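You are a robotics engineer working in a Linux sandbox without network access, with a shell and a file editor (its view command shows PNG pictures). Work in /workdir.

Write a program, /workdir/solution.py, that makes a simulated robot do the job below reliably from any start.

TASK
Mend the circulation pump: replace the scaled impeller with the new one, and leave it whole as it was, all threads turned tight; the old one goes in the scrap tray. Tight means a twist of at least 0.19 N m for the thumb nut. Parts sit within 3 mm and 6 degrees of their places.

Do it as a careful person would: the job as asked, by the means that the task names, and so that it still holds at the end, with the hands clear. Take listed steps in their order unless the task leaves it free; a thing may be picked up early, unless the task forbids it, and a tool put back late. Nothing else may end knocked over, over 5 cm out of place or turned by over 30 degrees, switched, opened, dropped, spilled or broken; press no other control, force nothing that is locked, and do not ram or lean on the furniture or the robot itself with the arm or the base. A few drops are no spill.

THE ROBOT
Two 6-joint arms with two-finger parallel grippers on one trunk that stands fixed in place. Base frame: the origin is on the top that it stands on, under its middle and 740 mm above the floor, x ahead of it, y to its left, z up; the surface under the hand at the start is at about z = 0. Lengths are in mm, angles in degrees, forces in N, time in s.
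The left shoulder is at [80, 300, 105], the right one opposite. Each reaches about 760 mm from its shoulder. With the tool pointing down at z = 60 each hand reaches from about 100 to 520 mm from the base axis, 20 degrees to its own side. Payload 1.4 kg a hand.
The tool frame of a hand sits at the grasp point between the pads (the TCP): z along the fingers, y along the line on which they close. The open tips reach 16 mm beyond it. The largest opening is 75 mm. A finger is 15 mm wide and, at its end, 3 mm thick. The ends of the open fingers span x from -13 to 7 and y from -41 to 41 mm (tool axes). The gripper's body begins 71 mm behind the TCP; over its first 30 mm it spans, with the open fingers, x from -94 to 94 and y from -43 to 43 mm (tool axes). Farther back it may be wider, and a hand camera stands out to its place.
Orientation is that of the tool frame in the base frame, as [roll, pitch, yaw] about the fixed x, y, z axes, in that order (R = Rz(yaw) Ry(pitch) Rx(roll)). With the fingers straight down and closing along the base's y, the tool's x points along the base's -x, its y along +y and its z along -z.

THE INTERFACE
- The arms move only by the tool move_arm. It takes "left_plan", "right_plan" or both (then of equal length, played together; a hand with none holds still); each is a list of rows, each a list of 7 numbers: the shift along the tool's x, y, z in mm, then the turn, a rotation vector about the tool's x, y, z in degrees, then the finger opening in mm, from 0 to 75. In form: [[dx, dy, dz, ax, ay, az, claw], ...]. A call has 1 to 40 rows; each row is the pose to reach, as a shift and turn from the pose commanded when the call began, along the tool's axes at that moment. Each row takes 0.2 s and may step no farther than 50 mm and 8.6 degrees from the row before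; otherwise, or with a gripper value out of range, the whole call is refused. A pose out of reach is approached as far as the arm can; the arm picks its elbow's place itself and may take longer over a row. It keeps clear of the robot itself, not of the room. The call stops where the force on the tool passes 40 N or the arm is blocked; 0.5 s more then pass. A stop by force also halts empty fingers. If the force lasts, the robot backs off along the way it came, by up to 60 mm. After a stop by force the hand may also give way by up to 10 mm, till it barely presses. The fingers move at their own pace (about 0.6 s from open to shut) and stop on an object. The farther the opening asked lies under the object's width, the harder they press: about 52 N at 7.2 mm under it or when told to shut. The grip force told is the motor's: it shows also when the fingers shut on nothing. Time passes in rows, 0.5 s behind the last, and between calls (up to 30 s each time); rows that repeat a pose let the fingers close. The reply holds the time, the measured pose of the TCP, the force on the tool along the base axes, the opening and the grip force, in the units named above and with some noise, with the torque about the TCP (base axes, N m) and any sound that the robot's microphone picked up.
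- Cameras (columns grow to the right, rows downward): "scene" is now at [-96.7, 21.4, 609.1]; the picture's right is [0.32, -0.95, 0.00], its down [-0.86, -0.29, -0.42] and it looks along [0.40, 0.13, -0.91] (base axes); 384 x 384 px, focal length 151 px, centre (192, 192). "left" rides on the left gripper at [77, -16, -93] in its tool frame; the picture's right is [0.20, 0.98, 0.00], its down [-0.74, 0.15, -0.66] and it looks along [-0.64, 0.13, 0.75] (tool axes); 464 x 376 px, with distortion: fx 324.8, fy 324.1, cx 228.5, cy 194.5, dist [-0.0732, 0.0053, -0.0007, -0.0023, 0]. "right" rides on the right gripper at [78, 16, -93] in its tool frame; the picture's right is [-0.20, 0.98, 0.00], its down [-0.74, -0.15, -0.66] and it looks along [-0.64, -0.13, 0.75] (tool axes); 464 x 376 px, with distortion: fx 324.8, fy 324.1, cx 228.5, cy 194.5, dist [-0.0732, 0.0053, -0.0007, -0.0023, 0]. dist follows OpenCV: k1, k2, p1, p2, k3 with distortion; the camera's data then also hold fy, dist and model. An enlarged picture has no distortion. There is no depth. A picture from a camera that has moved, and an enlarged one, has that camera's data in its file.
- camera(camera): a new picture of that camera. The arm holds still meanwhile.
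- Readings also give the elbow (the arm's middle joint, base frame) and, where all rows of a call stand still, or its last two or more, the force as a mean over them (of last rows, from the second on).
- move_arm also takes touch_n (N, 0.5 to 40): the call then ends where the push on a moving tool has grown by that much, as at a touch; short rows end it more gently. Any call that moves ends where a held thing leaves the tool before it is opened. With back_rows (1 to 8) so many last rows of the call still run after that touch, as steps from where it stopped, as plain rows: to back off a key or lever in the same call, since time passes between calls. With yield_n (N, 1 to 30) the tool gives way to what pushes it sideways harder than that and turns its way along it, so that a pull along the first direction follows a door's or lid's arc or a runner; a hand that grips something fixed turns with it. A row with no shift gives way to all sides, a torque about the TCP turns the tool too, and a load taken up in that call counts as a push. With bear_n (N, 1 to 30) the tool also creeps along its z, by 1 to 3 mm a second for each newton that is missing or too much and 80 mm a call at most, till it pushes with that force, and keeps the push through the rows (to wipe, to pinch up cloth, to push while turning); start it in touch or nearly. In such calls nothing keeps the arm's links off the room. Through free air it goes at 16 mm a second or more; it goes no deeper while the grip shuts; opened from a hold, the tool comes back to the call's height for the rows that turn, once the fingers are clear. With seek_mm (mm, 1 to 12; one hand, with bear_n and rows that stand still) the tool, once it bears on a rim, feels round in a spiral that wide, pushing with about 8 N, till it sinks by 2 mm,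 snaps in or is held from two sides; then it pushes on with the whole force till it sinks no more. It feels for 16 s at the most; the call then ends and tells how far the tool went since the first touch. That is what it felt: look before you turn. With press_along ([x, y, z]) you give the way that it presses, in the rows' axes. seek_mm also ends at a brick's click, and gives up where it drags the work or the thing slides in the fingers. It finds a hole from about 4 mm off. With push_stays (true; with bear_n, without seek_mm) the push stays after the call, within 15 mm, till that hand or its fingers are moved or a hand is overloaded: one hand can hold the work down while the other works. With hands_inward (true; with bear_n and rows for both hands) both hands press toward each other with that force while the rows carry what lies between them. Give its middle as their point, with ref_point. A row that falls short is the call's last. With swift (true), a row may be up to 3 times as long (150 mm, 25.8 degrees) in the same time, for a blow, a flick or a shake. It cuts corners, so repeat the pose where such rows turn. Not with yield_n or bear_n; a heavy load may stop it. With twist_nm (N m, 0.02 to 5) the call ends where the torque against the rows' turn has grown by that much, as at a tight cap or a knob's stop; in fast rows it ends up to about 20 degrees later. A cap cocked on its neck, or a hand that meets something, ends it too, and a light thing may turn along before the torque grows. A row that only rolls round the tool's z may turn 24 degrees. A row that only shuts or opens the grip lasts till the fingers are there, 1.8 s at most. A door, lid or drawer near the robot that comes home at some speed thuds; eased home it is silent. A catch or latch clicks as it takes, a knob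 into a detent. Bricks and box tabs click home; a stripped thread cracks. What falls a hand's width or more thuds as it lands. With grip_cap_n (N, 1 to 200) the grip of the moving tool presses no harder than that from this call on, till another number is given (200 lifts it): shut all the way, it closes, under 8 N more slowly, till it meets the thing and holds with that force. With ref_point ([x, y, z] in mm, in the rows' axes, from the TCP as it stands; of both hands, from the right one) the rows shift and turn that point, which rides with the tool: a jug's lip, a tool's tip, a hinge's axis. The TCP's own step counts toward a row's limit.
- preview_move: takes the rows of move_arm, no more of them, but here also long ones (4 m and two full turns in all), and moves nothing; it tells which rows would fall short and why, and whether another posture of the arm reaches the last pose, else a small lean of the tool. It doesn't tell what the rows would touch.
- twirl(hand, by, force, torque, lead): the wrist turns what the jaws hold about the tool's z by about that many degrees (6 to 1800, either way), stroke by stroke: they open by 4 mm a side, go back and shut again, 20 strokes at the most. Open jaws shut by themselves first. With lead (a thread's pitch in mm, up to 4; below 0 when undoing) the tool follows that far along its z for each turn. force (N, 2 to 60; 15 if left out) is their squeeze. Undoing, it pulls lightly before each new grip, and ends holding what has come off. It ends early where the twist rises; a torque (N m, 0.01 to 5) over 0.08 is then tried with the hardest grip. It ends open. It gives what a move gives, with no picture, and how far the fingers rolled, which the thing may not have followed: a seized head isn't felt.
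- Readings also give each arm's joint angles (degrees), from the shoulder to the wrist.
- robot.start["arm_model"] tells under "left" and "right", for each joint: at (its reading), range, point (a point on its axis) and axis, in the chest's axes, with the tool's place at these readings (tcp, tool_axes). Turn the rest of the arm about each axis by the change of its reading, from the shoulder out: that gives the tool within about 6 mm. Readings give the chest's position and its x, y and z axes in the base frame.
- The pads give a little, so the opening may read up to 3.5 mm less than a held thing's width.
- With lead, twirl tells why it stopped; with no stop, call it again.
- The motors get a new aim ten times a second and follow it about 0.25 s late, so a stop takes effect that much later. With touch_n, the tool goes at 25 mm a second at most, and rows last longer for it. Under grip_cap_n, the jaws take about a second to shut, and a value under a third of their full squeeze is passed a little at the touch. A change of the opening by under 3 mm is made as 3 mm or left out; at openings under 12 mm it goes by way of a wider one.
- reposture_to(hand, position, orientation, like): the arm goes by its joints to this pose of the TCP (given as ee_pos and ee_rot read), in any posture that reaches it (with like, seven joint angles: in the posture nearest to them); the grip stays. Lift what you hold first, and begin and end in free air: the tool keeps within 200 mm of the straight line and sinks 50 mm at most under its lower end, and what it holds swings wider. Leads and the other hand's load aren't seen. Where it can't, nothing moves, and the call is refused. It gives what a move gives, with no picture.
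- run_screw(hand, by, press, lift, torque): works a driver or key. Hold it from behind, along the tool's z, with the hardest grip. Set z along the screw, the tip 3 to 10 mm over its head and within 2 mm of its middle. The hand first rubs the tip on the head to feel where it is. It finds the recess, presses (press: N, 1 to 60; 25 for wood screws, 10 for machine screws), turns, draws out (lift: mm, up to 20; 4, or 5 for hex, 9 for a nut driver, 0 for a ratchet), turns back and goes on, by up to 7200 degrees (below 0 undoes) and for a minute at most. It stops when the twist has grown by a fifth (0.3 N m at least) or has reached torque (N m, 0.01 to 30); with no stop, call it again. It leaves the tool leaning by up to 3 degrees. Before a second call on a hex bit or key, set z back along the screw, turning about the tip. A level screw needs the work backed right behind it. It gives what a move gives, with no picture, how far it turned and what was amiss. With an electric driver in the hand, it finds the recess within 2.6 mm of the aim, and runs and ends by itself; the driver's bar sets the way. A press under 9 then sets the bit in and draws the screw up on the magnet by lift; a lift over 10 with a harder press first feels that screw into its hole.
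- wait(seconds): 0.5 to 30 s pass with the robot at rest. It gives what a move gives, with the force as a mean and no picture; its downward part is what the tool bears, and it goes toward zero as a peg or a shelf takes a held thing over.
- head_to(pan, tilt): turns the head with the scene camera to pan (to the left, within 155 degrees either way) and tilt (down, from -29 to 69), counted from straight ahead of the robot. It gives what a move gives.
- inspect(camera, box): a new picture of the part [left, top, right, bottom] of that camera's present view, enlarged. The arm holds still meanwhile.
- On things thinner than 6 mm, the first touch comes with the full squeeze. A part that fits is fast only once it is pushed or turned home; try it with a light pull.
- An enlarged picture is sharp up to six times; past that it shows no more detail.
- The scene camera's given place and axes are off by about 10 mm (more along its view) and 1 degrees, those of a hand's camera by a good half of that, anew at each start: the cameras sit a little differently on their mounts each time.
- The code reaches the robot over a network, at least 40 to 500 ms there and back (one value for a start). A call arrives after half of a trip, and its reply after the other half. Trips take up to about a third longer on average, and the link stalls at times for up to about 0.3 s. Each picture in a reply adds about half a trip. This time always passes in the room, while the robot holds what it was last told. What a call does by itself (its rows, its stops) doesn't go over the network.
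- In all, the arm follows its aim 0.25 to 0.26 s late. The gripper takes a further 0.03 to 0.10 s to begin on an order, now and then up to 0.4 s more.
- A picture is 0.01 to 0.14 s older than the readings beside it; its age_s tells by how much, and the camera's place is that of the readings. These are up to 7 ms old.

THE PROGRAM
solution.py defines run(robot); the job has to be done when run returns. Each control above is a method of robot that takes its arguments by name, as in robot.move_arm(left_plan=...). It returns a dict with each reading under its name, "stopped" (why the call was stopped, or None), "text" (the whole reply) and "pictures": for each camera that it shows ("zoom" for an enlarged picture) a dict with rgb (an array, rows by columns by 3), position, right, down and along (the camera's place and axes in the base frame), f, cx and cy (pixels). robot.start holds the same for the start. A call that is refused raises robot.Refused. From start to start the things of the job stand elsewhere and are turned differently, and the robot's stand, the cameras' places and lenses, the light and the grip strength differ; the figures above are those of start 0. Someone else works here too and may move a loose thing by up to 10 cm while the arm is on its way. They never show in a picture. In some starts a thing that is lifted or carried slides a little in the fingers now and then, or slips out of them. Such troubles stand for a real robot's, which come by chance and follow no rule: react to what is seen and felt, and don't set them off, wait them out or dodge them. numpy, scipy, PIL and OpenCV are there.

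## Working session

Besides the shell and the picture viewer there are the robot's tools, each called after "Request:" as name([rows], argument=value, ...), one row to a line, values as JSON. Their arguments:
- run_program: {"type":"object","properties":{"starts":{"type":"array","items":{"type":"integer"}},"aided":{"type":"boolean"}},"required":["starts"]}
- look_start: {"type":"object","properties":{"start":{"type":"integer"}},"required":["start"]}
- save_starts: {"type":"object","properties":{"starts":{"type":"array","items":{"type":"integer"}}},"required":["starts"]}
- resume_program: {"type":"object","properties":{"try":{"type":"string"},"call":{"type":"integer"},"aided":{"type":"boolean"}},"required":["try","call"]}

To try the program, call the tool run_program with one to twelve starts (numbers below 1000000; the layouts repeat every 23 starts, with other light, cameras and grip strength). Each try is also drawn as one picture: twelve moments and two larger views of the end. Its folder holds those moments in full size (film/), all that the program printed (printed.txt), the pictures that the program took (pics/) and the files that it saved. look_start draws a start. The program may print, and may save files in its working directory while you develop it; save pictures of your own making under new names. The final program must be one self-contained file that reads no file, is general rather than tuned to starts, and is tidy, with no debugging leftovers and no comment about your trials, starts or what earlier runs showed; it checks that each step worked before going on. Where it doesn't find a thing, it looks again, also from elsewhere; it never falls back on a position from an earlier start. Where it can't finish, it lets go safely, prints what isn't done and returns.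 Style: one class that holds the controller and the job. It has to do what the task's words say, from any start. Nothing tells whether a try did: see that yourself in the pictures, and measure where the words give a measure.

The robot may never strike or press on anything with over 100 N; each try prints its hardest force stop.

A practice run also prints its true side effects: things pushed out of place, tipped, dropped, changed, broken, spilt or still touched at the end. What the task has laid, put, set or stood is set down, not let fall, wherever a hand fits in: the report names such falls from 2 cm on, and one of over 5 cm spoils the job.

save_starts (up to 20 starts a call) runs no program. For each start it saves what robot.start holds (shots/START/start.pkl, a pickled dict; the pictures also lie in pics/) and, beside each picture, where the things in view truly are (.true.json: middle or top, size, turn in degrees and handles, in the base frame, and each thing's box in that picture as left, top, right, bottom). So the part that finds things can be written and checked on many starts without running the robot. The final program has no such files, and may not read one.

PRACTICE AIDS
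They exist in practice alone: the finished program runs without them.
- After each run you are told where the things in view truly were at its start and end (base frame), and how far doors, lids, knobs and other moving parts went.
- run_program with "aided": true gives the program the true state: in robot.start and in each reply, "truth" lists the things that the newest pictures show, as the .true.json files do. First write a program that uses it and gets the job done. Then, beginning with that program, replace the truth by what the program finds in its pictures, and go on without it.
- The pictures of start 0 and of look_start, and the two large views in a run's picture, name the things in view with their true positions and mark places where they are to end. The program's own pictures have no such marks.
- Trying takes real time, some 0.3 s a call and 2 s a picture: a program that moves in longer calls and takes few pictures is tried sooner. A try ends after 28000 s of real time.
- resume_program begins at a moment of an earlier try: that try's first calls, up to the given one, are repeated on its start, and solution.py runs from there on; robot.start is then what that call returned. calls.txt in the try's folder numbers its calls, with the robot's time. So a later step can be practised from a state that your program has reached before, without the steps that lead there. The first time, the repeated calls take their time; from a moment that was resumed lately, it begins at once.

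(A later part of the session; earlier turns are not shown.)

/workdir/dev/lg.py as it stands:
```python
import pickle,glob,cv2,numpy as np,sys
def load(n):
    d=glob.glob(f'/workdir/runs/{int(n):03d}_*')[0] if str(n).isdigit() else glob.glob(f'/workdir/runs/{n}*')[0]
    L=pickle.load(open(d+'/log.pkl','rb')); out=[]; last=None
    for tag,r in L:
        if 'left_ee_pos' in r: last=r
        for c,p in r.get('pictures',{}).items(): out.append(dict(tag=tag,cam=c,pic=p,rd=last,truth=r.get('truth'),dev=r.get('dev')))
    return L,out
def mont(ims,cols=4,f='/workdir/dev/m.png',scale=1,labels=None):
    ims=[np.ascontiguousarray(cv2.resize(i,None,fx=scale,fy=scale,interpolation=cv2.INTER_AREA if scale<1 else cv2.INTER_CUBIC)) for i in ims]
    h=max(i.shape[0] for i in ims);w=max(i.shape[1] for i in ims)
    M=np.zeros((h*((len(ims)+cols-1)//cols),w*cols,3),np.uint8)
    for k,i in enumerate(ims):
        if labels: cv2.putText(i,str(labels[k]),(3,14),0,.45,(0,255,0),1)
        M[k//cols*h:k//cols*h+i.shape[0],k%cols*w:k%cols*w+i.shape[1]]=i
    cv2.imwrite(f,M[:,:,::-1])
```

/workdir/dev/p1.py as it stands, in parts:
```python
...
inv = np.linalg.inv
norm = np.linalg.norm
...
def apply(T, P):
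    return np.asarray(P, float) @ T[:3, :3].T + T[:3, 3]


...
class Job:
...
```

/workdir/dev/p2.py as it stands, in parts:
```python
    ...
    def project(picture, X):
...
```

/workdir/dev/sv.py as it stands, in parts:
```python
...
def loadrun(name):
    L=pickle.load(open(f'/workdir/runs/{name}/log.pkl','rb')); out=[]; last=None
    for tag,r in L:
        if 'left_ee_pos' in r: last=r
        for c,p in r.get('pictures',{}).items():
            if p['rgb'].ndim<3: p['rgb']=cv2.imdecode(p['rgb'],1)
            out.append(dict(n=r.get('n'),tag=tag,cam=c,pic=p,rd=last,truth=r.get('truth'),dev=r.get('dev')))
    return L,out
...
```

```bash
cd /workdir/dev; cat p7.py dbg.py e11.py e14.py build.py
```

```text
    # ---- threads

    def sweep(self, nut, tilt, start, end, rise=0.0):
        """Poses that turn the hand about a nut's axis, rising with its thread."""
        count = max(1, int(np.ceil(abs(end - start) / 23)))
        return [self.grip_pose(nut, self.in_pump(nut, np.clip(nut.rise + rise * k, 0, THREAD)), start + (end - start) * k, tilt)
                for k in np.arange(1, count + 1) / count]

    def straddle(self, nut):
        """Brings the open fingers round a nut on its stud. Returns the tilt and the spins for its strokes."""
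        for _ in range(4):
            tilt, low, high = self.plan_strokes(nut)
            middle = min(range(low + 50, high + 1, 5), key=lambda spin: abs(spin) + self.blindness(nut, spin))
            if self.reach_for(nut, inv(self.where(nut)) @ self.grip_pose(nut, self.where(nut), middle, tilt)):
                return tilt, low, middle, high
        raise RuntimeError("the fingers didn't get round a thumb nut")

    def stroke(self, nut, tilt, start, middle, end, squeeze, **options):
        """One turn of the wrist with the nut in the fingers, from and back to the middle spin. Returns its angle."""
        self.follow([*self.sweep(nut, tilt, middle, start), squeeze], swift=True)
        self.follow(self.sweep(nut, tilt, start, end, PITCH * (end - start) / 360), swift=True, **options)
        end = wrap(yaw_of(self.tool()) - self.azimuth(self.where(nut)[:3, 3]))
        angle = max(0, abs(end - start) - 8)
        nut.rise = np.clip(nut.rise + np.sign(end - start) * PITCH * angle / 360, 0, THREAD)
        self.follow([nut.gape, *self.sweep(nut, tilt, end, middle)], swift=True)
        self.see_pump(self.snap(), (2, 2, 1, 0.2, 0.2, 0.5), 8)
        return angle

    def unscrew(self, nut, squeeze):
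        """Turns a nut off its thread, so that it rests on the stud's tip."""
        tilt, low, middle, high = self.straddle(nut)
        for _ in range(int(np.ceil((THREAD - min(nut.rise, 4) + 0.5) / PITCH * 360 / (high - low - 8)))):
            self.stroke(nut, tilt, low, middle, high, squeeze)
        self.withdraw()
        self.gauge(nut, THREAD)

    def tighten(self, nut, tilt, middle, squeeze):
        """Turns a nut on in small steps. It is tight if the twist is there early and the fingers then slip on it."""
        self.follow([squeeze])
        twists = []
        for spin in range(middle, middle - 48, -6):
            self.follow(self.sweep(nut, tilt, spin, spin - 6), hold=2)
            twists.append(self.state["left_moment"][2])
        self.follow([nut.gape, *self.sweep(nut, tilt, middle - 48, middle)], swift=True)
        return max(twists[:5]) >= TIGHT

    def screw(self, nut, grip):
        """Runs a nut down its thread with a grip that slips before the thread can suffer. Tells whether it came tight."""
        tilt, low, middle, high = self.straddle(nut)
        self.follow([nut.squeeze])
        squeeze = nut.width - np.clip((nut.width - nut.squeeze) * grip / max(1, self.state["left_gripper_force"]), 2.5, 8)
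        self.follow([nut.gape])
        tight = False
        for _ in range(int((nut.rise + 1) / PITCH * 360 / (high - low - 8)) + 3):
            resisted = self.stroke(nut, tilt, high, middle, low, squeeze, twist_nm=0.22) < high - low - 20
            tight = (resisted or nut.rise == 0) and self.tighten(nut, tilt, middle, squeeze)
            if tight:
                break
        self.withdraw()
        return tight

    # ---- the job

    def book_cover(self):
        """Keeps the nuts off the place that the cover will need."""
        pose = self.plan_parking(self.cover, inv(self.plan_hold(self.cover, "bench")), [])
        self.booked = list(apply(pose, self.outline(COVER, np.array([1.0, 0, 1e3]), 12)[0]))

    def remove(self, nut):
        self.book_cover()
        for attempt in range(4):
            self.unscrew(nut, nut.squeeze - 1.5 * attempt)
            for _ in range(2):
                if nut.place == "pump" and nut.rise >= THREAD:
                    self.take(nut, "bench")
            if nut.place != "pump":
                self.bring(nut, "bench")
                self.booked = []
                return
        raise RuntimeError("a thumb nut doesn't come off")

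    def fasten(self, nut):
        """Screws a nut on. It is down on the cover if it comes tight after its thread's full count of turns."""
        for attempt in range(4):
            self.bring(nut, "pump")
            tight = self.screw(nut, NUT_GRIP + 4 * attempt)
            counted, down = nut.rise, self.gauge(nut, 0.0)
            if tight and down and counted < 1.5 + attempt:
                return
            if nut.place == "pump" and (tight or not down):
                nut.rise = min(nut.rise, counted)
                self.remove(nut)
        raise RuntimeError("a thumb nut doesn't come tight")

    def gather(self):
        """Fetches nuts that have fallen close by the pump, while it is open and low."""
        for nut in self.nuts:
            if self.by_pump(nut.pose[:3, 3]):
                self.search(nut)
                nut.place = "astray"
                self.bring(nut, "bench")

    def check_scrap(self):
        """Makes sure that the old impeller lies in the scrap tray."""
        for _ in range(3):
            self.bring(self.old, "scrap")
            picture = self.see_scrap_tray()
            if not (self.see_part(self.old, picture) or self.spot(self.old, picture, 130)):
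                self.search(self.old)
            if np.abs((inv(self.scrap_tray) @ self.old.pose)[:2, 3]).max() < 52:
                return
            self.old.place = "bench"
        raise RuntimeError("the old impeller doesn't stay in the scrap tray")

    def steps(self):
        yield "finding the things", self.survey
        for nut in self.nuts:
            yield "taking off a thumb nut", partial(self.remove, nut)
        for part in (self.cover, self.ring):
            yield f"taking off the {part.name}", partial(self.bring, part, "bench")
        yield "scrapping the old impeller", self.check_scrap
        yield "gathering the thumb nuts", self.gather
        for part in (self.new, self.ring, self.cover):
            yield f"fitting the {part.name}", partial(self.bring, part, "pump")
        for nut in self.nuts:
            yield "tightening a thumb nut", partial(self.fasten, nut)
        yield "checking the scrap tray", self.check_scrap

    def empty_hand(self):
        for _ in range(3):
            if self.held is not None:
                self.park(self.held)

    def stand_clear(self):
        self.withdraw()
        self.travel(self.hovering(240, 60, 160), 160)

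    def work(self):
        """Runs the job's steps until one fails, then puts down what is held and takes the hand out of the way."""
        steps = list(self.steps())
        for series in (steps, [("putting down what is held", self.empty_hand)], [("standing clear", self.stand_clear)]):
            for k, (_, step) in enumerate(series):
                try:
                    step()
                except (RuntimeError, self.robot.Refused) as trouble:
                    print(f"Stopped: {trouble}. Not done: {', '.join(name for name, _ in series[k:])}.")
                    break


import pickle, base64, zlib, time
np.set_printoptions(suppress=True, precision=2, linewidth=170)
_out = open('dbg.txt', 'w', buffering=1) if __import__('os').getcwd() != '/workdir/dev' else None
def say(*a): print(*a, file=_out)
class Dbg(Job):
    def __init__(self, robot):
        self.log, self.marks, self.ncalls, self.truth, self.depth, self.fits = [], {}, 0, {}, 0, []
        self.note(robot.start, "start")
        super().__init__(robot)
    def note(self, r, tag):
        k = 0
        for t in r.get("truth", ()):
            n = t["name"]
            if n == "thumb nut": n = "nut%d" % k; k += 1
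            self.truth[n] = t
        r = {k: v for k, v in r.items() if k != "text"}; r["n"] = self.ncalls
        if "pictures" in r and tag != "start": r["pictures"] = {c: dict(p, rgb=cv2.imencode(".jpg", p["rgb"], [1, 97, cv2.IMWRITE_JPEG_SAMPLING_FACTOR, cv2.IMWRITE_JPEG_SAMPLING_FACTOR_444])[1]) for c, p in r["pictures"].items()}
        self.log.append((tag, r))
    def call(self, name, **a):
        r = super().call(name, **a); self.ncalls += 1
        self.note(r, (name, {k: (v[-1] if k.endswith("plan") else v) for k, v in a.items()}))
        odd = [k[:150] + ('' if v is True or v is None else ' ' + str(v)[:100]) for k, v in r.items() if not k.startswith(("left_", "right_", "chest", "head", "left joints", "right joints", "stopped")) and k not in ("t", "text", "pictures", "truth", "arm_model")]
        if name not in ('preview_move', 'camera', 'inspect') and (r.get("stopped") or odd): say("   !", self.ncalls, r.get("t"), str(r.get("stopped"))[:150], odd)
        return r
    def snap(self):
        p = super().snap()
        self.log[-1][1]["dev"] = dict(tag=self.ncalls, tool=self.tool(), mount=self.mount.copy(), pump=getattr(self, "pump", None), width=self.state["left_gripper_width"], grasp=getattr(self, "grasp", None))
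        return p
    def enlarge(self, picture, p):
        z = super().enlarge(picture, p)
        self.log[-1][1]["dev"] = dict(tag=self.ncalls, tool=self.tool(), mount=self.mount.copy(), pump=self.pump, width=self.state["left_gripper_width"], pose=z["pose"], at=p)
        return z
    def identify(self, part, picture):
        self.mute = []; before = part.pose
        r = super().identify(part, picture)
        f, self.mute = self.mute, None
        self.log[-1][1]["dev"]["ident"] = dict(name=part.name, before=before, after=part.pose, ok=r, truth=self.truth.get(self.tname(part)), assembly=self.assembly(), loose=self.loose(part))
        best = sorted(f[2:], key=lambda x: -x[1])[:3]
        say("   " * self.depth + " ident", self.ncalls, part.name, r, "up %.2f 2nd %.2f" % (f[0][1], f[1][1]), " ".join("%.2f@%d" % (s, slope_of(T)) for T, s in best), "-> slope %d" % slope_of(part.pose), self.err(part))
        return r
    def overview(self):
        p = super().overview()
        for _, r in self.log[-16:]:
            if "zoom" in r.get("pictures", {}): r["pictures"] = {}
        self.log.append(("overview", dict(n=self.ncalls, pictures=dict(overview=dict({k: p[k] for k in ("pose", "f", "cx", "cy")}, rgb=cv2.imencode(".jpg", p["rgb"], [1, 97])[1])), truth=list(self.truth.values()))))
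        return p
    def tname(self, part):
        if part.shape is NUT:
            c = [k for k in ("nut0", "nut1") if k in self.truth]
            P = self.where(part)
            return P is not None and min(c, key=lambda k: norm(np.array(self.truth[k]["centre"]) - apply(P, (0, 0, 8)))) if c else None
        return dict(cover="pump cover").get(part.name) or {"old impeller": "scaled impeller"}.get(part.name, part.name)
    def err(self, part):
        t = self.truth.get(self.tname(part))
        if not t or self.pump is None or self.where(part) is None: return ""
        P = self.where(part)
        return "| true %s tilt %s yaw %s err %s" % (t["centre"], t["tilt"], t["yaw"], (apply(P, (0, 0, part.height / 2)) - t["centre"]).round(1)) + (" rise %.1f" % part.rise if part.place == "pump" else "")
    def pose_text(self):
        T = self.tool(); p = apply(T, PAD)
        return "r%.0f az%.0f z%.1f s%.0f t%.0f w%.1f F%s" % (self.radius(p), self.azimuth(p), p[2], wrap(yaw_of(T) - self.azimuth(p)), slope_of(T @ DOWN), self.state["left_gripper_width"], self.state["left_force"])
    def fit(self, picture, shape, pose, height, spread, others=(), **k):
        T, share = super().fit(picture, shape, pose, height, spread, others, **k)
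        if getattr(self, "mute", None) is not None: self.mute.append((T, share)); return T, share
        name = {id(NUT): "nut", id(RING): "ring", id(COVER): "cover", id(IMPELLER): "imp"}.get(id(shape), "pump%d" % len(shape))
        self.fits.append((self.ncalls, shape, inv(picture["pose"]) @ T, share))
        say("   " * self.depth + " fit", self.ncalls, name, "%.2f" % share, vec_of(inv(pose @ up(height)) @ T @ up(height)).round(1))
        return T, share
    def scan(self, *a, **k):
        f = super().scan(*a, **k)
        say("   " * self.depth + " scan", [(round(s, 2), P[:2, 3].round().tolist(), round(yaw_of(P))) for s, P in f[:4]])
        return f
    def tighten(self, *a):
        n = len(self.log); r = super().tighten(*a)
        say("   twists", [(x["left_moment"][2], x["left_gripper_force"]) for _, x in self.log[n:-1]])
        return r
    def fit_offsets(self, s):
        super().fit_offsets(s); say("   offsets", self.offsets, self.pump[:2, 3])
    def spares_body(self, T):
        r = super().spares_body(T)
        if not r: say("   body in the way", T[:3, 3])
        return r
    def steps(self):
        for k, (name, step) in enumerate(super().steps()):
            def f(k=k, step=step):
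                self.stage = k; self.checkpoint("s%d" % k); step()
            if k >= getattr(self, "stage", 0): yield name, f
    def checkpoint(self, name):
        state = {k: v for k, v in self.__dict__.items() if k not in ("robot", "log", "marks", "fits")}
        state["state"] = {k: v for k, v in self.state.items() if k not in ("pictures", "arm_model")}
        self.marks[name] = pickle.dumps(state)
        say("== checkpoint", name, self.ncalls, self.state["t"])
    @classmethod
    def resume(cls, robot, blob):
        self = cls.__new__(cls)
        self.__dict__.update(pickle.loads(zlib.decompress(base64.b64decode(blob))))
        self.robot, self.log, self.marks, self.fits, self.depth = robot, [], {}, [], 0
        for p in self.parts: p.shape = next(s for s in (NUT, RING, COVER, IMPELLER) if s[0][4] == p.shape[0][4]); p.blur = 2.0 if p.shape is RING else 3.5; p.tips = 45 if p.shape in (RING, COVER) else 180
        return self
    def save(self):
        pickle.dump(self.log, open("log.pkl", "wb")); pickle.dump(self.marks, open("marks.pkl", "wb")); pickle.dump(self.fits, open("fits.pkl", "wb"))
def _trace(name):
    inner = getattr(Dbg, name)
    def f(self, *a, **k):
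        part = next((x for x in a if isinstance(x, SimpleNamespace)), self.held)
        args = " ".join(x.name + "/" + x.place if isinstance(x, SimpleNamespace) else str(x) for x in a if isinstance(x, (SimpleNamespace, str, int, float)))
        if name not in BRIEF: say("   " * self.depth + ">", name, args, "call", self.ncalls, "t", self.state["t"])
        self.depth += 1
        try: r = inner(self, *a, **k)
        finally: self.depth -= 1
        say("   " * self.depth + "<", name, args if name in BRIEF else "", r if isinstance(r, (bool, np.bool_, str, tuple)) else "%.2f" % r if isinstance(r, float) else "", self.pose_text(), self.err(part) if part else "")
        return r
    setattr(Dbg, name, f)
BRIEF = "slide_to watch sight gauge see_scrap_tray stroke let_go glance plan_strokes".split()
for _n in BRIEF + "find_pump calibrate survey search take lose set_down feel_guide insert unscrew screw tighten straddle gather".split():
    if hasattr(Job, _n): _trace(_n)
def run(robot):
    j=Dbg.resume(robot,BLOB) if BLOB else Dbg(robot)
    try: j.work()
    except Exception:
        import traceback; say(traceback.format_exc()); print('CRASH',traceback.format_exc()[-300:])
    finally: j.save()
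# recovery practice: let a nut go on purpose at random points of its carry
class Drop(Dbg):
    def drop(self, nut, rng, near):
        self.blocked = []
        for _ in range(6):
            if self.held is nut and slope_of(inv(self.grasp) @ DOWN) < 15: break
            self.take(nut, "pump") if self.held is None else self.park(nut)
        z = self.headroom() + nut.grip
        stud = self.in_pump(nut)[:3, 3]
        away = self.plan_parking(nut, self.grasp, [])[:3, 3]
        A, B = (self.raised(self.hand_pose(p * [1, 1, 0] + (0, 0, 20), 0, 0 if near else rng.uniform(12, 25)), z) for p in (stud, away))
        self.carry(A if near else B)
        if near:
            path = self.arc(A, B); k = rng.integers(0, 2)
            self.follow([*path[:k], nut.gape, *path[k:k + 4]])
        else: self.follow([nut.gape])
        self.call("wait", seconds=1)
        say("DROP near", near, self.ncalls)
        self.lose()
        say("LANDED", self.err(nut), "rel", apply(inv(self.pump), apply(nut.pose, (0, 0, 8))).round(), "slope", round(slope_of(nut.pose)))
    def steps(self):
        rng = np.random.default_rng(int(abs(self.robot.start["left_ee_pos"][0]) * 100))
        nut = self.nuts[rng.integers(2)]
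        def rounds():
            for k in range(6):
                self.checkpoint("d%d" % k)
                self.drop(nut, rng, k % 2 == 1)
                self.checkpoint("r%d" % k)
                for _ in range(4):
                    if slope_of(nut.pose) < 8 and not self.by_pump(nut.pose[:3, 3]): break
                    nut.place = "astray"; self.bring(nut, "bench")
                say("RECOVERED", self.err(nut), "slope", round(slope_of(nut.pose)))
        yield "survey", self.survey
        yield "nut", partial(self.remove, nut)
        yield "drops", rounds
def run(robot):
    j=Drop(robot)
    try: j.work()
    except Exception:
        import traceback; say(traceback.format_exc()); print('CRASH',traceback.format_exc()[-300:])
    finally: j.save()
import sys,glob,pickle,base64,zlib
src=''.join(open(f'/workdir/dev/{n}.py').read()+'\n' for n in sys.argv[1].split('+'))
blob=None
if len(sys.argv)>2:
    d=glob.glob(f'/workdir/runs/{sys.argv[2]}*')[0];m=pickle.load(open(d+'/marks.pkl','rb'))[sys.argv[3]]
    print(d.split('/')[-1],'call',pickle.loads(m)['ncalls']);blob=base64.b64encode(zlib.compress(m)).decode()
open('/workdir/solution.py','w').write(src+f'\nBLOB={blob!r}\n')
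```

```bash
cd /workdir/dev; cat tq.sh; for k in 62 70; do echo "=== $k"; ./tq.sh 023_start$k | grep -v scan | grep -v "stops so far" | sed -n '/checkpoint d0/,$p' | cut -c1-210 | head -70; done
```

```text
#!/bin/bash
# tq.sh run : compact trace of the drop rounds
awk '/checkpoint d0/{p=1} p' /workdir/runs/$1/dbg.txt | grep -v ' fit \|< glance\|< watch  True\|< let_go\|> set_down\|< slide_to\|< search\|< lose\|< set_down' | sed -E 's/thumb nut/nut/; s/guide ring/ring/; s/ impeller//; s/([0-9]\.[0-9]{2})[0-9]+/\1/g; s/\.0([],  ])/\1/g; s/ +/ /g; s/\| true//; s/tilt /t/; s/yaw /y/; s/, /,/g; s/ F\[[^]]*\]//; s/ call / #/' | cut -c1-170
=== 62
== checkpoint d0 134 276.1
> take nut/bench pump #134 t 276.1
 < sight nut/bench True r208 az86 z39.9 s0 t6 w39.9  [75,504,8] t0 y-98 err [0.3 5.8 4.1]
 < sight nut/bench True r209 az86 z11.9 s0 t6 w39.9  [75,504,8] t0 y-98 err [-1.4 6. 3.8]
< take r209 az86 z40.7 s-0 t5 w24.9  [74,505,35] t0 y-98 err [-0.2 1.2 4.5]
 ! 154 304.3 None ['heard thud']
DROP near False 155
> lose #155 t 306.2
 > search nut/bench #157 t 309.3
 ident 162 nut True up 0.75 2nd 0.71 0.62@9 0.61@22 0.61@8 -> slope 0  [83,636,12] t180 y82 err [0.5 5.8 3.3]
LANDED  [83,636,12] t180 y82 err [0.5 5.8 3.3] rel [-254. -88. 18.] slope 1
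== checkpoint r0 162 317.6
RECOVERED  [83,636,12] t180 y82 err [0.5 5.8 3.3] slope 1
== checkpoint d1 162 317.6
> take nut/bench pump #162 t 317.6
 < sight nut/bench True r345 az86 z48.8 s60 t6 w39.9  [83,636,12] t180 y82 err [-2. 6.6 2.8]
 < sight nut/bench True r344 az86 z17.6 s60 t6 w39.9  [83,636,12] t180 y82 err [-3.6 5.8 3.2]
< take r336 az87 z36.2 s59 t5 w24.9  [81,631,30] t177 y82 err [-2.6 4.6 4.5]
DROP near True 183
> lose #183 t 354.3
 > search nut/bench #186 t 358.7
 ident 195 nut True up 0.77 2nd 0.71 0.80@1 0.79@2 0.79@1 -> slope 0  [213,377,109] t0 y84 err [ 3.2 3.2 -0. ]
LANDED  [213,377,109] t0 y84 err [ 3.2 3.2 -0. ] rel [ 28. -7. 109.] slope 1
== checkpoint r1 195 373.5
> take nut/astray bench #195 t 373.5
 < sight nut/astray True r175 az27 z142.6 s61 t0 w39.9  [213,377,109] t0 y84 err [ 3. 4.7 -0.7]
 < sight nut/astray True r175 az28 z109.3 s60 t1 w39.9  [213,377,109] t0 y84 err [2.4 3.9 0.9]
 > search nut/astray #211 t 397.9
 ident 216 nut True up 0.80 2nd 0.67 0.80@1 0.80@1 0.80@1 -> slope 0  [213,377,109] t0 y84 err [ 3.5 2.6 -0.2]
< take r204 az9 z159.1 s105 t3 w74.7  [213,377,109] t0 y84 err [ 3.5 2.6 -0.2]
> take nut/astray bench #216 t 402.2
 < sight nut/astray True r176 az27 z141.1 s60 t1 w39.9  [213,377,109] t0 y84 err [ 2.7 4.9 -1. ]
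 < sight nut/astray True r176 az28 z109.7 s59 t0 w39.9  [213,377,109] t0 y84 err [2.9 3.7 0.9]
< take r176 az27 z141.6 s60 t1 w25.2  [214,378,136] t1 y87 err [3.2 2.9 2.6]
RECOVERED  [75,505,8] t0 y85 err [0.1 4.7 3.8] slope 0
== checkpoint d2 244 441.9
> take nut/bench pump #244 t 441.9
 < sight nut/bench True r209 az86 z41.6 s0 t1 w40.2  [75,505,8] t0 y85 err [0.1 5.4 4. ]
 < sight nut/bench True r210 az86 z12.6 s-0 t0 w40.2  [75,505,8] t0 y85 err [-0.2 4.8 4.4]
< take r209 az86 z41.8 s-0 t1 w24.9  [75,505,37] t0 y85 err [-0.4 3.4 4.4]
 ! 264 470 None ['heard thud']
DROP near False 265
> lose #265 t 471.9
 > search nut/bench #267 t 475.0
 ident 272 nut False up 0.23 2nd 0.22 0.60@81 0.41@18 0.40@92 -> slope 0  [82,617,17] t90 y-4 err [-12.5 -31. -5. ]
 ident 273 nut False up 0.42 2nd 0.43 0.60@88 0.59@24 0.56@90 -> slope 0  [82,617,17] t90 y-4 err [ 1.5 5. -5. ]
 ident 274 nut False up 0.41 2nd 0.35 0.60@43 0.58@22 0.58@19 -> slope 0  [82,617,17] t90 y-4 err [-8.5 15. -5. ]
 ident 277 nut True up 0.45 2nd 0.35 0.64@88 0.63@41 0.58@18 -> slope 88  [82,617,17] t90 y-4 err [-0.9 11.1 -3.9]
LANDED  [82,617,17] t90 y-4 err [-0.9 11.1 -3.9] rel [-240. -95. 14.] slope 89
== checkpoint r2 277 486.4
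> take nut/astray bench #277 t 486.4
=== 70
== checkpoint d0 130 216.1
> take nut/bench pump #130 t 216.1
 < sight nut/bench True r253 az-6 z37.6 s-0 t12 w39.5  [312,273,8] t0 y-106 err [ 0.3 0. -0.3]
 < sight nut/bench True r254 az-6 z8.9 s0 t12 w39.5  [312,273,8] t0 y-106 err [-0. 0.5 -0.3]
< take r251 az-6 z35.2 s0 t12 w24.5  [310,273,35] t1 y-106 err [ 0.4 0.5 -0.4]
 ! 148 235.8 None ['heard thud']
DROP near False 149
> lose #149 t 237.4
 > search nut/bench #151 t 239.8
 ident 157 nut True up 0.41 2nd 0.38 0.82@21 0.81@22 0.79@27 -> slope 21  [247,26,10] t22 y-148 err [0.4 2. 2.5]
LANDED  [247,26,10] t22 y-148 err [0.4 2. 2.5] rel [139. -74. 11.] slope 22
== checkpoint r0 157 243.8
> take nut/astray bench #157 t 243.8
 < sight nut/astray True r329 az-55 z50.4 s-45 t32 w39.5  [247,26,10] t22 y-148 err [0.6 2.1 1.7]
 < sight nut/astray True r330 az-55 z13 s-45 t32 w39.7  [247,26,10] t22 y-148 err [-0.1 1.7 0.9]
< take r326 az-56 z34.1 s-45 t32 w24.5  [243,29,31] t21 y-148 err [0.2 2.2 1.7]
RECOVERED  [218,81,8] t0 y-99 err [-0.2 0.7 1. ] slope 0
== checkpoint d1 185 274.5
> take nut/bench pump #185 t 274.5
 < sight nut/bench True r270 az-54 z39.1 s-0 t12 w39.5  [218,81,8] t0 y-99 err [1.2 1.1 0.8]
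 < sight nut/bench True r270 az-54 z10 s-0 t12 w39.5  [218,81,8] t0 y-99 err [1. 0.9 0.9]
< take r266 az-54 z34.9 s-0 t11 w24.5  [216,83,33] t1 y-99 err [0.6 2.1 1.8]
 ! 200 291.2 None ['heard thud']
DROP near True 201
> lose #201 t 292.8
 > search nut/bench #204 t 296.1
 ident 210 nut True up 0.37 2nd 0.45 0.76@88 0.66@39 0.65@88 -> slope 88  [183,89,13] t90 y-120 err [1.3 2. 1.2]
LANDED  [183,89,13] t90 y-120 err [1.3 2. 1.2] rel [ 109. -158. 13.] slope 89
== checkpoint r1 210 299.8
> take nut/astray bench #210 t 299.8
 < sight nut/astray True r240 az-60 z51.4 s30 t42 w40.1  [183,89,13] t90 y-120 err [0.3 0.4 1.6]
 < sight nut/astray True r243 az-60 z16.3 s31 t43 w40.1  [183,89,13] t90 y-120 err [-0.6 0.5 1.4]
< take r239 az-60 z42.8 s30 t42 w24.7  [181,92,40] t89 y-120 err [-0.2 0.7 0.6]
 > search nut/bench #243 t 338.5
 ident 248 nut True up 0.84 2nd 0.41 0.79@3 0.79@3 0.79@4 -> slope 0  [376,313,8] t0 y8 err [-1.5 1.8 3.1]
RECOVERED  [376,313,8] t0 y8 err [-1.5 1.8 3.1] slope 1
== checkpoint d2 248 344.3
> take nut/bench pump #248 t 344.3
 < sight nut/bench True r314 az3 z40.9 s-0 t12 w39.7  [376,313,8] t0 y8 err [1.4 1.2 0.2]
 < sight nut/bench True r318 az3 z9 s0 t12 w39.7  [376,313,8] t0 y8 err [0.4 0.6 0.2]
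< take r315 az3 z36.2 s0 t11 w24.9  [375,314,35] t1 y8 err [ 0.3 -0.4 0.4]
 ! 268 367 None ['heard thud']
DROP near False 269
> lose #269 t 368.6
 > search nut/bench #271 t 371.0
 ident 276 nut True up 0.82 2nd 0.75 0.64@29 0.64@28 0.61@14 -> slope 0  [310,-11,8] t180 y132 err [ 1.1 1.3 -2.1]
LANDED  [310,-11,8] t180 y132 err [ 1.1 1.3 -2.1] rel [147. -2. 5.] slope 1
== checkpoint r2 276 374.4
RECOVERED  [310,-11,8] t180 y132 err [ 1.1 1.3 -2.1] slope 1
== checkpoint d3 276 374.4
> take nut/bench pump #276 t 374.4
 < sight nut/bench True r398 az-51 z37.8 s0 t11 w39.7  [310,-11,8] t180 y132 err [ 0.6 0.5 -1.6]
 < sight nut/bench True r399 az-51 z8.5 s0 t12 w39.7  [310,-11,8] t180 y132 err [-0. 0.8 -1.6]
< take r395 az-51 z27.3 s0 t10 w24.9  [307,-8,26] t178 y132 err [ 0. 1.6 -0.2]
 ! 297 398.1 None ['heard thud']
DROP near True 298
> lose #298 t 399.7
 > search nut/bench #300 t 402.1
 ident 305 nut True up 0.67 2nd 0.64 0.64@20 0.62@18 0.61@51 -> slope 0  [308,65,14] t180 y135 err [ 1.8 2.2 -2.5]
LANDED  [308,65,14] t180 y135 err [ 1.8 2.2 -2.5] rel [ 78. -34. 11.] slope 1
== checkpoint r3 305 405.1
> take nut/astray bench #305 t 405.1
```

```bash
cd /workdir/dev; cat sv.py; cat t17.py | head -50; ls /workdir/runs | tail -20; for k in 78 81 91; do echo "=== $k"; ./tq.sh 023_start$k | grep -v scan | grep -v "stops so far" | grep "ident\|LANDED\|RECOV\|DROP" | cut -c1-170 | head -30; done
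```

```text
import sys;sys.path.insert(0,'..')
import glob
exec(compile(''.join(open(f).read() for f in sorted(glob.glob('p[0-9].py'))),'all.py','exec'))
open('all.py','w').write(''.join(open(f).read() for f in sorted(glob.glob('p[0-9].py'))))
from lg import *
np.set_printoptions(suppress=True,precision=2,linewidth=170)
def folder(i): return [d.split('/')[-1] for d in sorted(glob.glob(f'/workdir/runs/01[45]_start{i}'))][0]
def job(i):
    class R: start=pickle.load(open(f'/workdir/shots/{i%23 if i>39 else i}/start.pkl','rb'))
    return Job(R)
def loadrun(name):
    L=pickle.load(open(f'/workdir/runs/{name}/log.pkl','rb')); out=[]; last=None
    for tag,r in L:
        if 'left_ee_pos' in r: last=r
        for c,p in r.get('pictures',{}).items():
            if p['rgb'].ndim<3: p['rgb']=cv2.imdecode(p['rgb'],1)
            out.append(dict(n=r.get('n'),tag=tag,cam=c,pic=p,rd=last,truth=r.get('truth'),dev=r.get('dev')))
    return L,out
def hand(j,p):
    d=p['dev']; j.mount=d['mount']; j.state=dict(p['rd'],left_gripper_width=d['width'])
    j.call=lambda *a,**k: dict(pictures=dict(left=p['pic'])); j.tool=lambda: d['tool']
    pic=Job.snap(j); del j.call, j.tool
    return pic
def tdict(t): 
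    o={}
    for x in t:
        n=x['name']
        if n=='thumb nut': n='nut1' if 'nut0' in o else 'nut0'
        o[n]=x
    return o
from sv import *
import time
for r in sys.argv[1:]:
  for d in sorted(glob.glob(f'/workdir/runs/{r}')):
    name=d.split('/')[-1]
    L,P=loadrun(name); byn={p['n']:p for p in P if p['cam']=='left' and p['dev']}
    class R: start=L[0][1]
    j=Job(R); done=set(); out={}
    for n,shape,C,share in pickle.load(open(d+'/fits.pkl','rb')):
        part={12.6:j.nuts[0],29:j.ring,8.08:j.new,16.05:j.cover}.get(shape[0][4])
        if part is None or n in done or share<.55 or n not in byn: continue
        p=byn[n]; pic=hand(j,p); T=pic['pose']@C
        if T[2,3]>18 or p['dev']['width']<part.width+5: continue
        done.add(n); j.pump=p['dev']['pump']
        for q in j.parts: q.place='hand'; q.pose=None
        j.loose=lambda but=None:[]; j.tint=lambda *a:1
        part.pose=upright(T,T[2,3]); sh=[]
        j.fit=lambda *a,**k:(sh.append(f:=Job.fit(j,*a,**k)),f)[1]
        t=time.time(); ok=j.identify(part,pic); s=np.array([f[1] for f in sh]); sl=np.array([slope_of(f[0]) for f in sh])
        far=sl>10; far[1]&=part.tips<180; k=np.argmax(s*far)
        out.setdefault(part.name,[]).append('%s%d:%.2f/%s/%.2f@%d'%('' if ok and slope_of(part.pose)<8 else '**',norm(C[:3,3]),s[0],'%.2f'%s[1] if part.tips==180 else '-',s[k],sl[k]))
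    print(name,'%.1fs'%(time.time()-t))
    for k,v in out.items(): print('   ',k,' '.join(v),flush=True)
021_start13
021_start4
022_start13
022_start52
022_start53
022_start55
022_start57
022_start59
022_start60
022_start62
022_start64
022_start65
022_start66
022_start68
023_start62
023_start70
023_start78
023_start81
023_start88
023_start91
=== 78
DROP near False 138
 ident 145 nut True up 0.73 2nd 0.67 0.70@28 0.66@8 0.65@29 -> slope 0  [263,47,109] t0 y-101 err [-105.2 -91.8 -102.4]
LANDED  [263,47,109] t0 y-101 err [-105.2 -91.8 -102.4] rel [176. -84. 4.] slope 1
RECOVERED  [263,47,109] t0 y-101 err [-105.2 -91.8 -102.4] slope 1
DROP near True 162
 ident 178 nut True up 0.92 2nd 0.64 0.96@1 0.96@1 0.96@1 -> slope 0  [283,143,109] t0 y15 err [-0.2 0.9 1. ]
LANDED  [283,143,109] t0 y15 err [-0.2 0.9 1. ] rel [-30. -0. 110.] slope 1
RECOVERED  [127,70,8] t0 y33 err [-0.6 -0.3 2.4] slope 0
DROP near False 229
 ident 237 nut True up 0.83 2nd 0.36 0.84@1 0.72@2 0.66@1 -> slope 0  [170,-107,8] t0 y34 err [-0.1 -2. 4.3]
LANDED  [170,-107,8] t0 y34 err [-0.1 -2. 4.3] rel [240. -62. 13.] slope 1
RECOVERED  [170,-107,8] t0 y34 err [-0.1 -2. 4.3] slope 1
DROP near True 256
 ident 275 nut False up 0.32 2nd 0.30 0.58@88 0.53@118 0.39@91 -> slope 0  [289,181,115] t0 y79 err [ -52.2 87.8 -103. ]
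 ident 276 nut False up 0.24 2nd 0.26 0.58@88 0.57@118 0.44@91 -> slope 0  [289,181,115] t0 y79 err [ -50.2 95.8 -103. ]
 ident 284 nut False up 0.30 2nd 0.27 0.59@115 0.50@84 0.35@93 -> slope 0  [289,181,115] t0 y79 err [ -51.8 93.8 -103. ]
 ident 285 nut False up 0.17 2nd 0.16 0.58@84 0.30@20 0.28@18 -> slope 0  [289,181,115] t0 y79 err [ -49.8 101.8 -103. ]
 ident 288 nut False up 0.29 2nd 0.25 0.54@87 0.54@117 0.38@11 -> slope 0  [289,181,115] t0 y79 err [ -53.8 93.8 -103. ]
 ident 289 nut False up 0.36 2nd 0.31 0.56@88 0.53@116 0.42@91 -> slope 0  [289,181,115] t0 y79 err [ -51.8 83.8 -103. ]
 ident 290 nut False up 0.29 2nd 0.33 0.55@87 0.43@91 0.42@117 -> slope 0  [289,181,115] t0 y79 err [ -59.8 81.8 -103. ]
 ident 301 nut False up 0.44 2nd 0.42 0.56@23 0.54@22 0.52@42 -> slope 0  [289,181,115] t0 y79 err [ 45.3 -0. -101. ]
 ident 304 nut False up 0.33 2nd 0.31 0.59@19 0.56@97 0.49@114 -> slope 0  [289,181,115] t0 y79 err [ 43.3 2. -101. ]
=== 81
DROP near False 135
 ident 142 nut False up 0.32 2nd 0.50 0.55@88 0.55@44 0.52@21 -> slope 0  [106,94,13] t90 y100 err [ 4.9 -1.2 -5. ]
 ident 145 nut False up 0.51 2nd 0.42 0.52@20 0.51@122 0.51@21 -> slope 0  [106,94,13] t90 y100 err [ 4.9 -1.2 -5. ]
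 ident 146 nut False up 0.40 2nd 0.51 0.59@41 0.57@19 0.56@44 -> slope 0  [106,94,13] t90 y100 err [ 2.9 -9.2 -5. ]
 ident 151 nut False up 0.49 2nd 0.54 0.60@85 0.56@92 0.54@18 -> slope 0  [106,94,13] t90 y100 err [ 4.9 -1.2 -5. ]
 ident 152 nut False up 0.43 2nd 0.44 0.58@19 0.53@87 0.51@23 -> slope 0  [106,94,13] t90 y100 err [ 6.9 -9.2 -5. ]
 ident 155 nut False up 0.46 2nd 0.50 0.56@85 0.56@124 0.54@44 -> slope 0  [106,94,13] t90 y100 err [ 4.9 -1.2 -5. ]
 ident 156 nut False up 0.36 2nd 0.41 0.56@92 0.54@42 0.54@44 -> slope 0  [106,94,13] t90 y100 err [-3.1 0.8 -5. ]
 ident 157 nut True up 0.47 2nd 0.49 0.67@22 0.57@16 0.55@22 -> slope 22  [106,94,13] t90 y100 err [ 2. 0.4 -9.5]
LANDED  [106,94,13] t90 y100 err [ 2. 0.4 -9.5] rel [ 73. -223. -0.] slope 22
=== 91
DROP near False 152
 ident 159 nut True up 0.63 2nd 0.67 0.69@9 0.68@9 0.67@7 -> slope 0  [453,417,8] t180 y145 err [ 2.7 -0.5 -3.6]
LANDED  [453,417,8] t180 y145 err [ 2.7 -0.5 -3.6] rel [ -57. -181. 4.] slope 0
RECOVERED  [453,417,8] t180 y145 err [ 2.7 -0.5 -3.6] slope 0
```

```bash
cd /workdir/dev; cat > t18.py <<'EOF'
from sv import *
items=[]
for d in sorted(glob.glob('/workdir/runs/023_*')):
    name=d.split('/')[-1]
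    L,P=loadrun(name)
    for p in P:
        if p['dev'] and 'ident' in p['dev']:
            I=p['dev']['ident']
            tr=[t for t in (p['truth'] or []) if t['name']==I['name'].replace('old impeller','scaled impeller')]
            items.append(dict(run=name,p=p,I=I,tr=tr,start=L[0][1]))
pickle.dump(items,open('ident.pkl','wb'))
print(len(items))
tiles=[]
for k,it in enumerate(items):
    p=it['p']; im=p['pic']['rgb'].copy()
    at=p['dev']['at']; t=min(it['tr'],key=lambda t:norm(np.array(t['centre'])-at)) if it['tr'] else None
    print(k,it['run'],p['n'],it['I']['name'],im.shape,round(p['pic']['f']),'dist %.0f'%norm(at-p['dev']['pose'][:3,3]),t and (t['centre'],t['tilt']),at.round())
    uv=Job.project(p['pic'],apply(inv(p['dev']['pose']),at)).astype(int)
    im=cv2.copyMakeBorder(im,70,70,70,70,cv2.BORDER_CONSTANT)[uv[1]:uv[1]+140,uv[0]:uv[0]+140].copy()
    im=cv2.resize(im,(168,168),interpolation=cv2.INTER_CUBIC)
    cv2.putText(im,'%d t%s'%(k,t and round(t['tilt'])),(2,12),0,.45,(255,0,0),1)
    tiles.append(im)
while len(tiles)%8: tiles.append(0*tiles[0])
cv2.imwrite('m.png',np.vstack([np.hstack(tiles[i:i+8]) for i in range(0,len(tiles),8)])[...,::-1])
EOF
OMP_NUM_THREADS=1 python t18.py | cut -c1-150
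```

```text
60
0 023_start62 48 new impeller (380, 464, 3) 615 dist 274 ([113.0, 622.0, 18.0], 0) [112. 632.  18.]
1 023_start62 162 thumb nut (380, 464, 3) 622 dist 277 ([83.0, 636.0, 12.0], 180) [ 82. 645.  12.]
2 023_start62 195 thumb nut (380, 464, 3) 469 dist 209 ([213.0, 377.0, 109.0], 0) [216. 380. 109.]
3 023_start62 216 thumb nut (380, 464, 3) 461 dist 206 ([213.0, 377.0, 109.0], 0) [217. 379. 109.]
4 023_start62 272 thumb nut (380, 464, 3) 597 dist 267 ([82.0, 617.0, 17.0], 90) [ 69. 586.  12.]
5 023_start62 273 thumb nut (380, 464, 3) 633 dist 281 ([82.0, 617.0, 17.0], 90) [ 83. 622.  12.]
6 023_start62 274 thumb nut (380, 464, 3) 646 dist 286 ([82.0, 617.0, 17.0], 90) [ 73. 632.  12.]
7 023_start62 277 thumb nut (380, 464, 3) 600 dist 268 ([82.0, 617.0, 17.0], 90) [ 77. 630.  12.]
8 023_start70 30 new impeller (380, 464, 3) 602 dist 269 ([500.0, 359.0, 18.0], 0) [502. 362.  18.]
9 023_start70 157 thumb nut (380, 464, 3) 651 dist 290 ([247.0, 26.0, 10.0], 22) [254.  23.   8.]
10 023_start70 210 thumb nut (380, 464, 3) 638 dist 285 ([183.0, 89.0, 13.0], 90) [185.  94.   8.]
11 023_start70 248 thumb nut (380, 464, 3) 641 dist 286 ([376.0, 313.0, 8.0], 0) [374. 315.   8.]
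12 023_start70 276 thumb nut (380, 464, 3) 640 dist 287 ([310.0, -11.0, 8.0], 180) [310.  -9.   8.]
13 023_start70 305 thumb nut (380, 464, 3) 630 dist 281 ([308.0, 65.0, 14.0], 180) [311.  66.  14.]
14 023_start78 28 new impeller (380, 464, 3) 595 dist 266 ([280.0, 316.0, 18.0], 0) [282. 318.  18.]
15 023_start78 145 thumb nut (380, 464, 3) 644 dist 286 None [157. -45.   8.]
16 023_start78 178 thumb nut (380, 464, 3) 446 dist 199 ([283.0, 143.0, 109.0], 0) [285. 144. 109.]
17 023_start78 237 thumb nut (380, 464, 3) 635 dist 284 ([170.0, -107.0, 8.0], 0) [ 172. -117.    8.]
18 023_start78 275 thumb nut (380, 464, 3) 657 dist 290 ([289.0, 181.0, 115.0], 0) [237. 269.  12.]
19 023_start78 276 thumb nut (380, 464, 3) 668 dist 294 ([289.0, 181.0, 115.0], 0) [239. 277.  12.]
20 023_start78 284 thumb nut (380, 464, 3) 650 dist 287 ([289.0, 181.0, 115.0], 0) [237. 275.  12.]
21 023_start78 285 thumb nut (380, 464, 3) 660 dist 291 ([289.0, 181.0, 115.0], 0) [239. 283.  12.]
22 023_start78 288 thumb nut (380, 464, 3) 667 dist 294 ([289.0, 181.0, 115.0], 0) [235. 275.  12.]
23 023_start78 289 thumb nut (380, 464, 3) 653 dist 289 ([289.0, 181.0, 115.0], 0) [237. 265.  12.]
24 023_start78 290 thumb nut (380, 464, 3) 649 dist 287 ([289.0, 181.0, 115.0], 0) [229. 263.  12.]
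25 023_start78 301 thumb nut (380, 464, 3) 572 dist 257 ([289.0, 181.0, 115.0], 0) [334. 181.  14.]
26 023_start78 304 thumb nut (380, 464, 3) 569 dist 256 ([289.0, 181.0, 115.0], 0) [332. 183.  14.]
27 023_start81 28 new impeller (380, 464, 3) 623 dist 278 ([529.0, 403.0, 18.0], 0) [532. 406.  18.]
28 023_start81 142 thumb nut (380, 464, 3) 626 dist 280 ([106.0, 94.0, 13.0], 90) [111.  93.   8.]
29 023_start81 145 thumb nut (380, 464, 3) 629 dist 281 ([106.0, 94.0, 13.0], 90) [111.  93.   8.]
30 023_start81 146 thumb nut (380, 464, 3) 635 dist 284 ([106.0, 94.0, 13.0], 90) [109.  85.   8.]
31 023_start81 151 thumb nut (380, 464, 3) 629 dist 281 ([106.0, 94.0, 13.0], 90) [111.  93.   8.]
32 023_start81 152 thumb nut (380, 464, 3) 635 dist 284 ([106.0, 94.0, 13.0], 90) [113.  85.   8.]
33 023_start81 155 thumb nut (380, 464, 3) 626 dist 281 ([106.0, 94.0, 13.0], 90) [111.  93.   8.]
34 023_start81 156 thumb nut (380, 464, 3) 626 dist 279 ([106.0, 94.0, 13.0], 90) [103.  95.   8.]
35 023_start81 157 thumb nut (380, 464, 3) 632 dist 282 ([106.0, 94.0, 13.0], 90) [105.  87.   8.]
36 023_start88 48 new impeller (380, 464, 3) 616 dist 276 ([479.0, 458.0, 18.0], 0) [484. 460.  18.]
37 023_start88 170 thumb nut (380, 464, 3) 459 dist 204 ([394.0, 300.0, 109.0], 0) [395. 301. 109.]
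38 023_start88 209 thumb nut (380, 464, 3) 685 dist 306 ([631.0, 388.0, 17.0], 90) [636. 396.  12.]
39 023_start88 210 thumb nut (380, 464, 3) 712 dist 315 ([631.0, 388.0, 17.0], 90) [648. 402.  12.]
40 023_start88 211 thumb nut (380, 464, 3) 700 dist 311 ([631.0, 388.0, 17.0], 90) [644. 394.  12.]
41 023_start88 214 thumb nut (380, 464, 3) 620 dist 278 ([631.0, 388.0, 17.0], 90) [524. 436.  12.]
42 023_start88 215 thumb nut (380, 464, 3) 582 dist 261 ([450.0, 402.0, 109.0], 0) [496. 420.  12.]
43 023_start88 216 thumb nut (380, 464, 3) 607 dist 272 ([450.0, 402.0, 109.0], 0) [514. 432.  12.]
44 023_start88 224 thumb nut (380, 464, 3) 685 dist 304 ([631.0, 388.0, 17.0], 90) [634. 394.  12.]
45 023_start88 225 thumb nut (380, 464, 3) 700 dist 309 ([631.0, 388.0, 17.0], 90) [642. 390.  12.]
46 023_start88 226 thumb nut (380, 464, 3) 708 dist 314 ([631.0, 388.0, 17.0], 90) [646. 400.  12.]
47 023_start88 238 thumb nut (380, 464, 3) 692 dist 308 ([631.0, 388.0, 17.0], 90) [635. 395.  12.]
48 023_start88 239 thumb nut (380, 464, 3) 711 dist 316 ([631.0, 388.0, 17.0], 90) [645. 403.  12.]
49 023_start88 240 thumb nut (380, 464, 3) 699 dist 311 ([631.0, 388.0, 17.0], 90) [641. 389.  12.]
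50 023_start88 245 thumb nut (380, 464, 3) 689 dist 305 ([631.0, 388.0, 17.0], 90) [635. 393.  12.]
51 023_start88 246 thumb nut (380, 464, 3) 708 dist 314 ([631.0, 388.0, 17.0], 90) [645. 401.  12.]
52 023_start88 253 thumb nut (380, 464, 3) 684 dist 305 ([631.0, 388.0, 17.0], 90) [630. 394.  12.]
53 023_start88 256 thumb nut (380, 464, 3) 680 dist 304 ([631.0, 388.0, 17.0], 90) [634. 394.  12.]
54 023_start88 257 thumb nut (380, 464, 3) 694 dist 309 ([631.0, 388.0, 17.0], 90) [642. 392.  12.]
55 023_start88 258 thumb nut (380, 464, 3) 699 dist 312 ([631.0, 388.0, 17.0], 90) [644. 400.  12.]
56 023_start88 267 thumb nut (380, 464, 3) 689 dist 307 ([631.0, 388.0, 17.0], 90) [638. 390.  12.]
57 023_start88 268 thumb nut (380, 464, 3) 678 dist 302 ([631.0, 388.0, 17.0], 90) [630. 394.  12.]
58 023_start91 42 new impeller (380, 464, 3) 610 dist 273 ([540.0, 454.0, 18.0], 0) [546. 454.  18.]
59 023_start91 159 thumb nut (380, 464, 3) 655 dist 292 ([453.0, 417.0, 8.0], 180) [452. 416.   8.]
```

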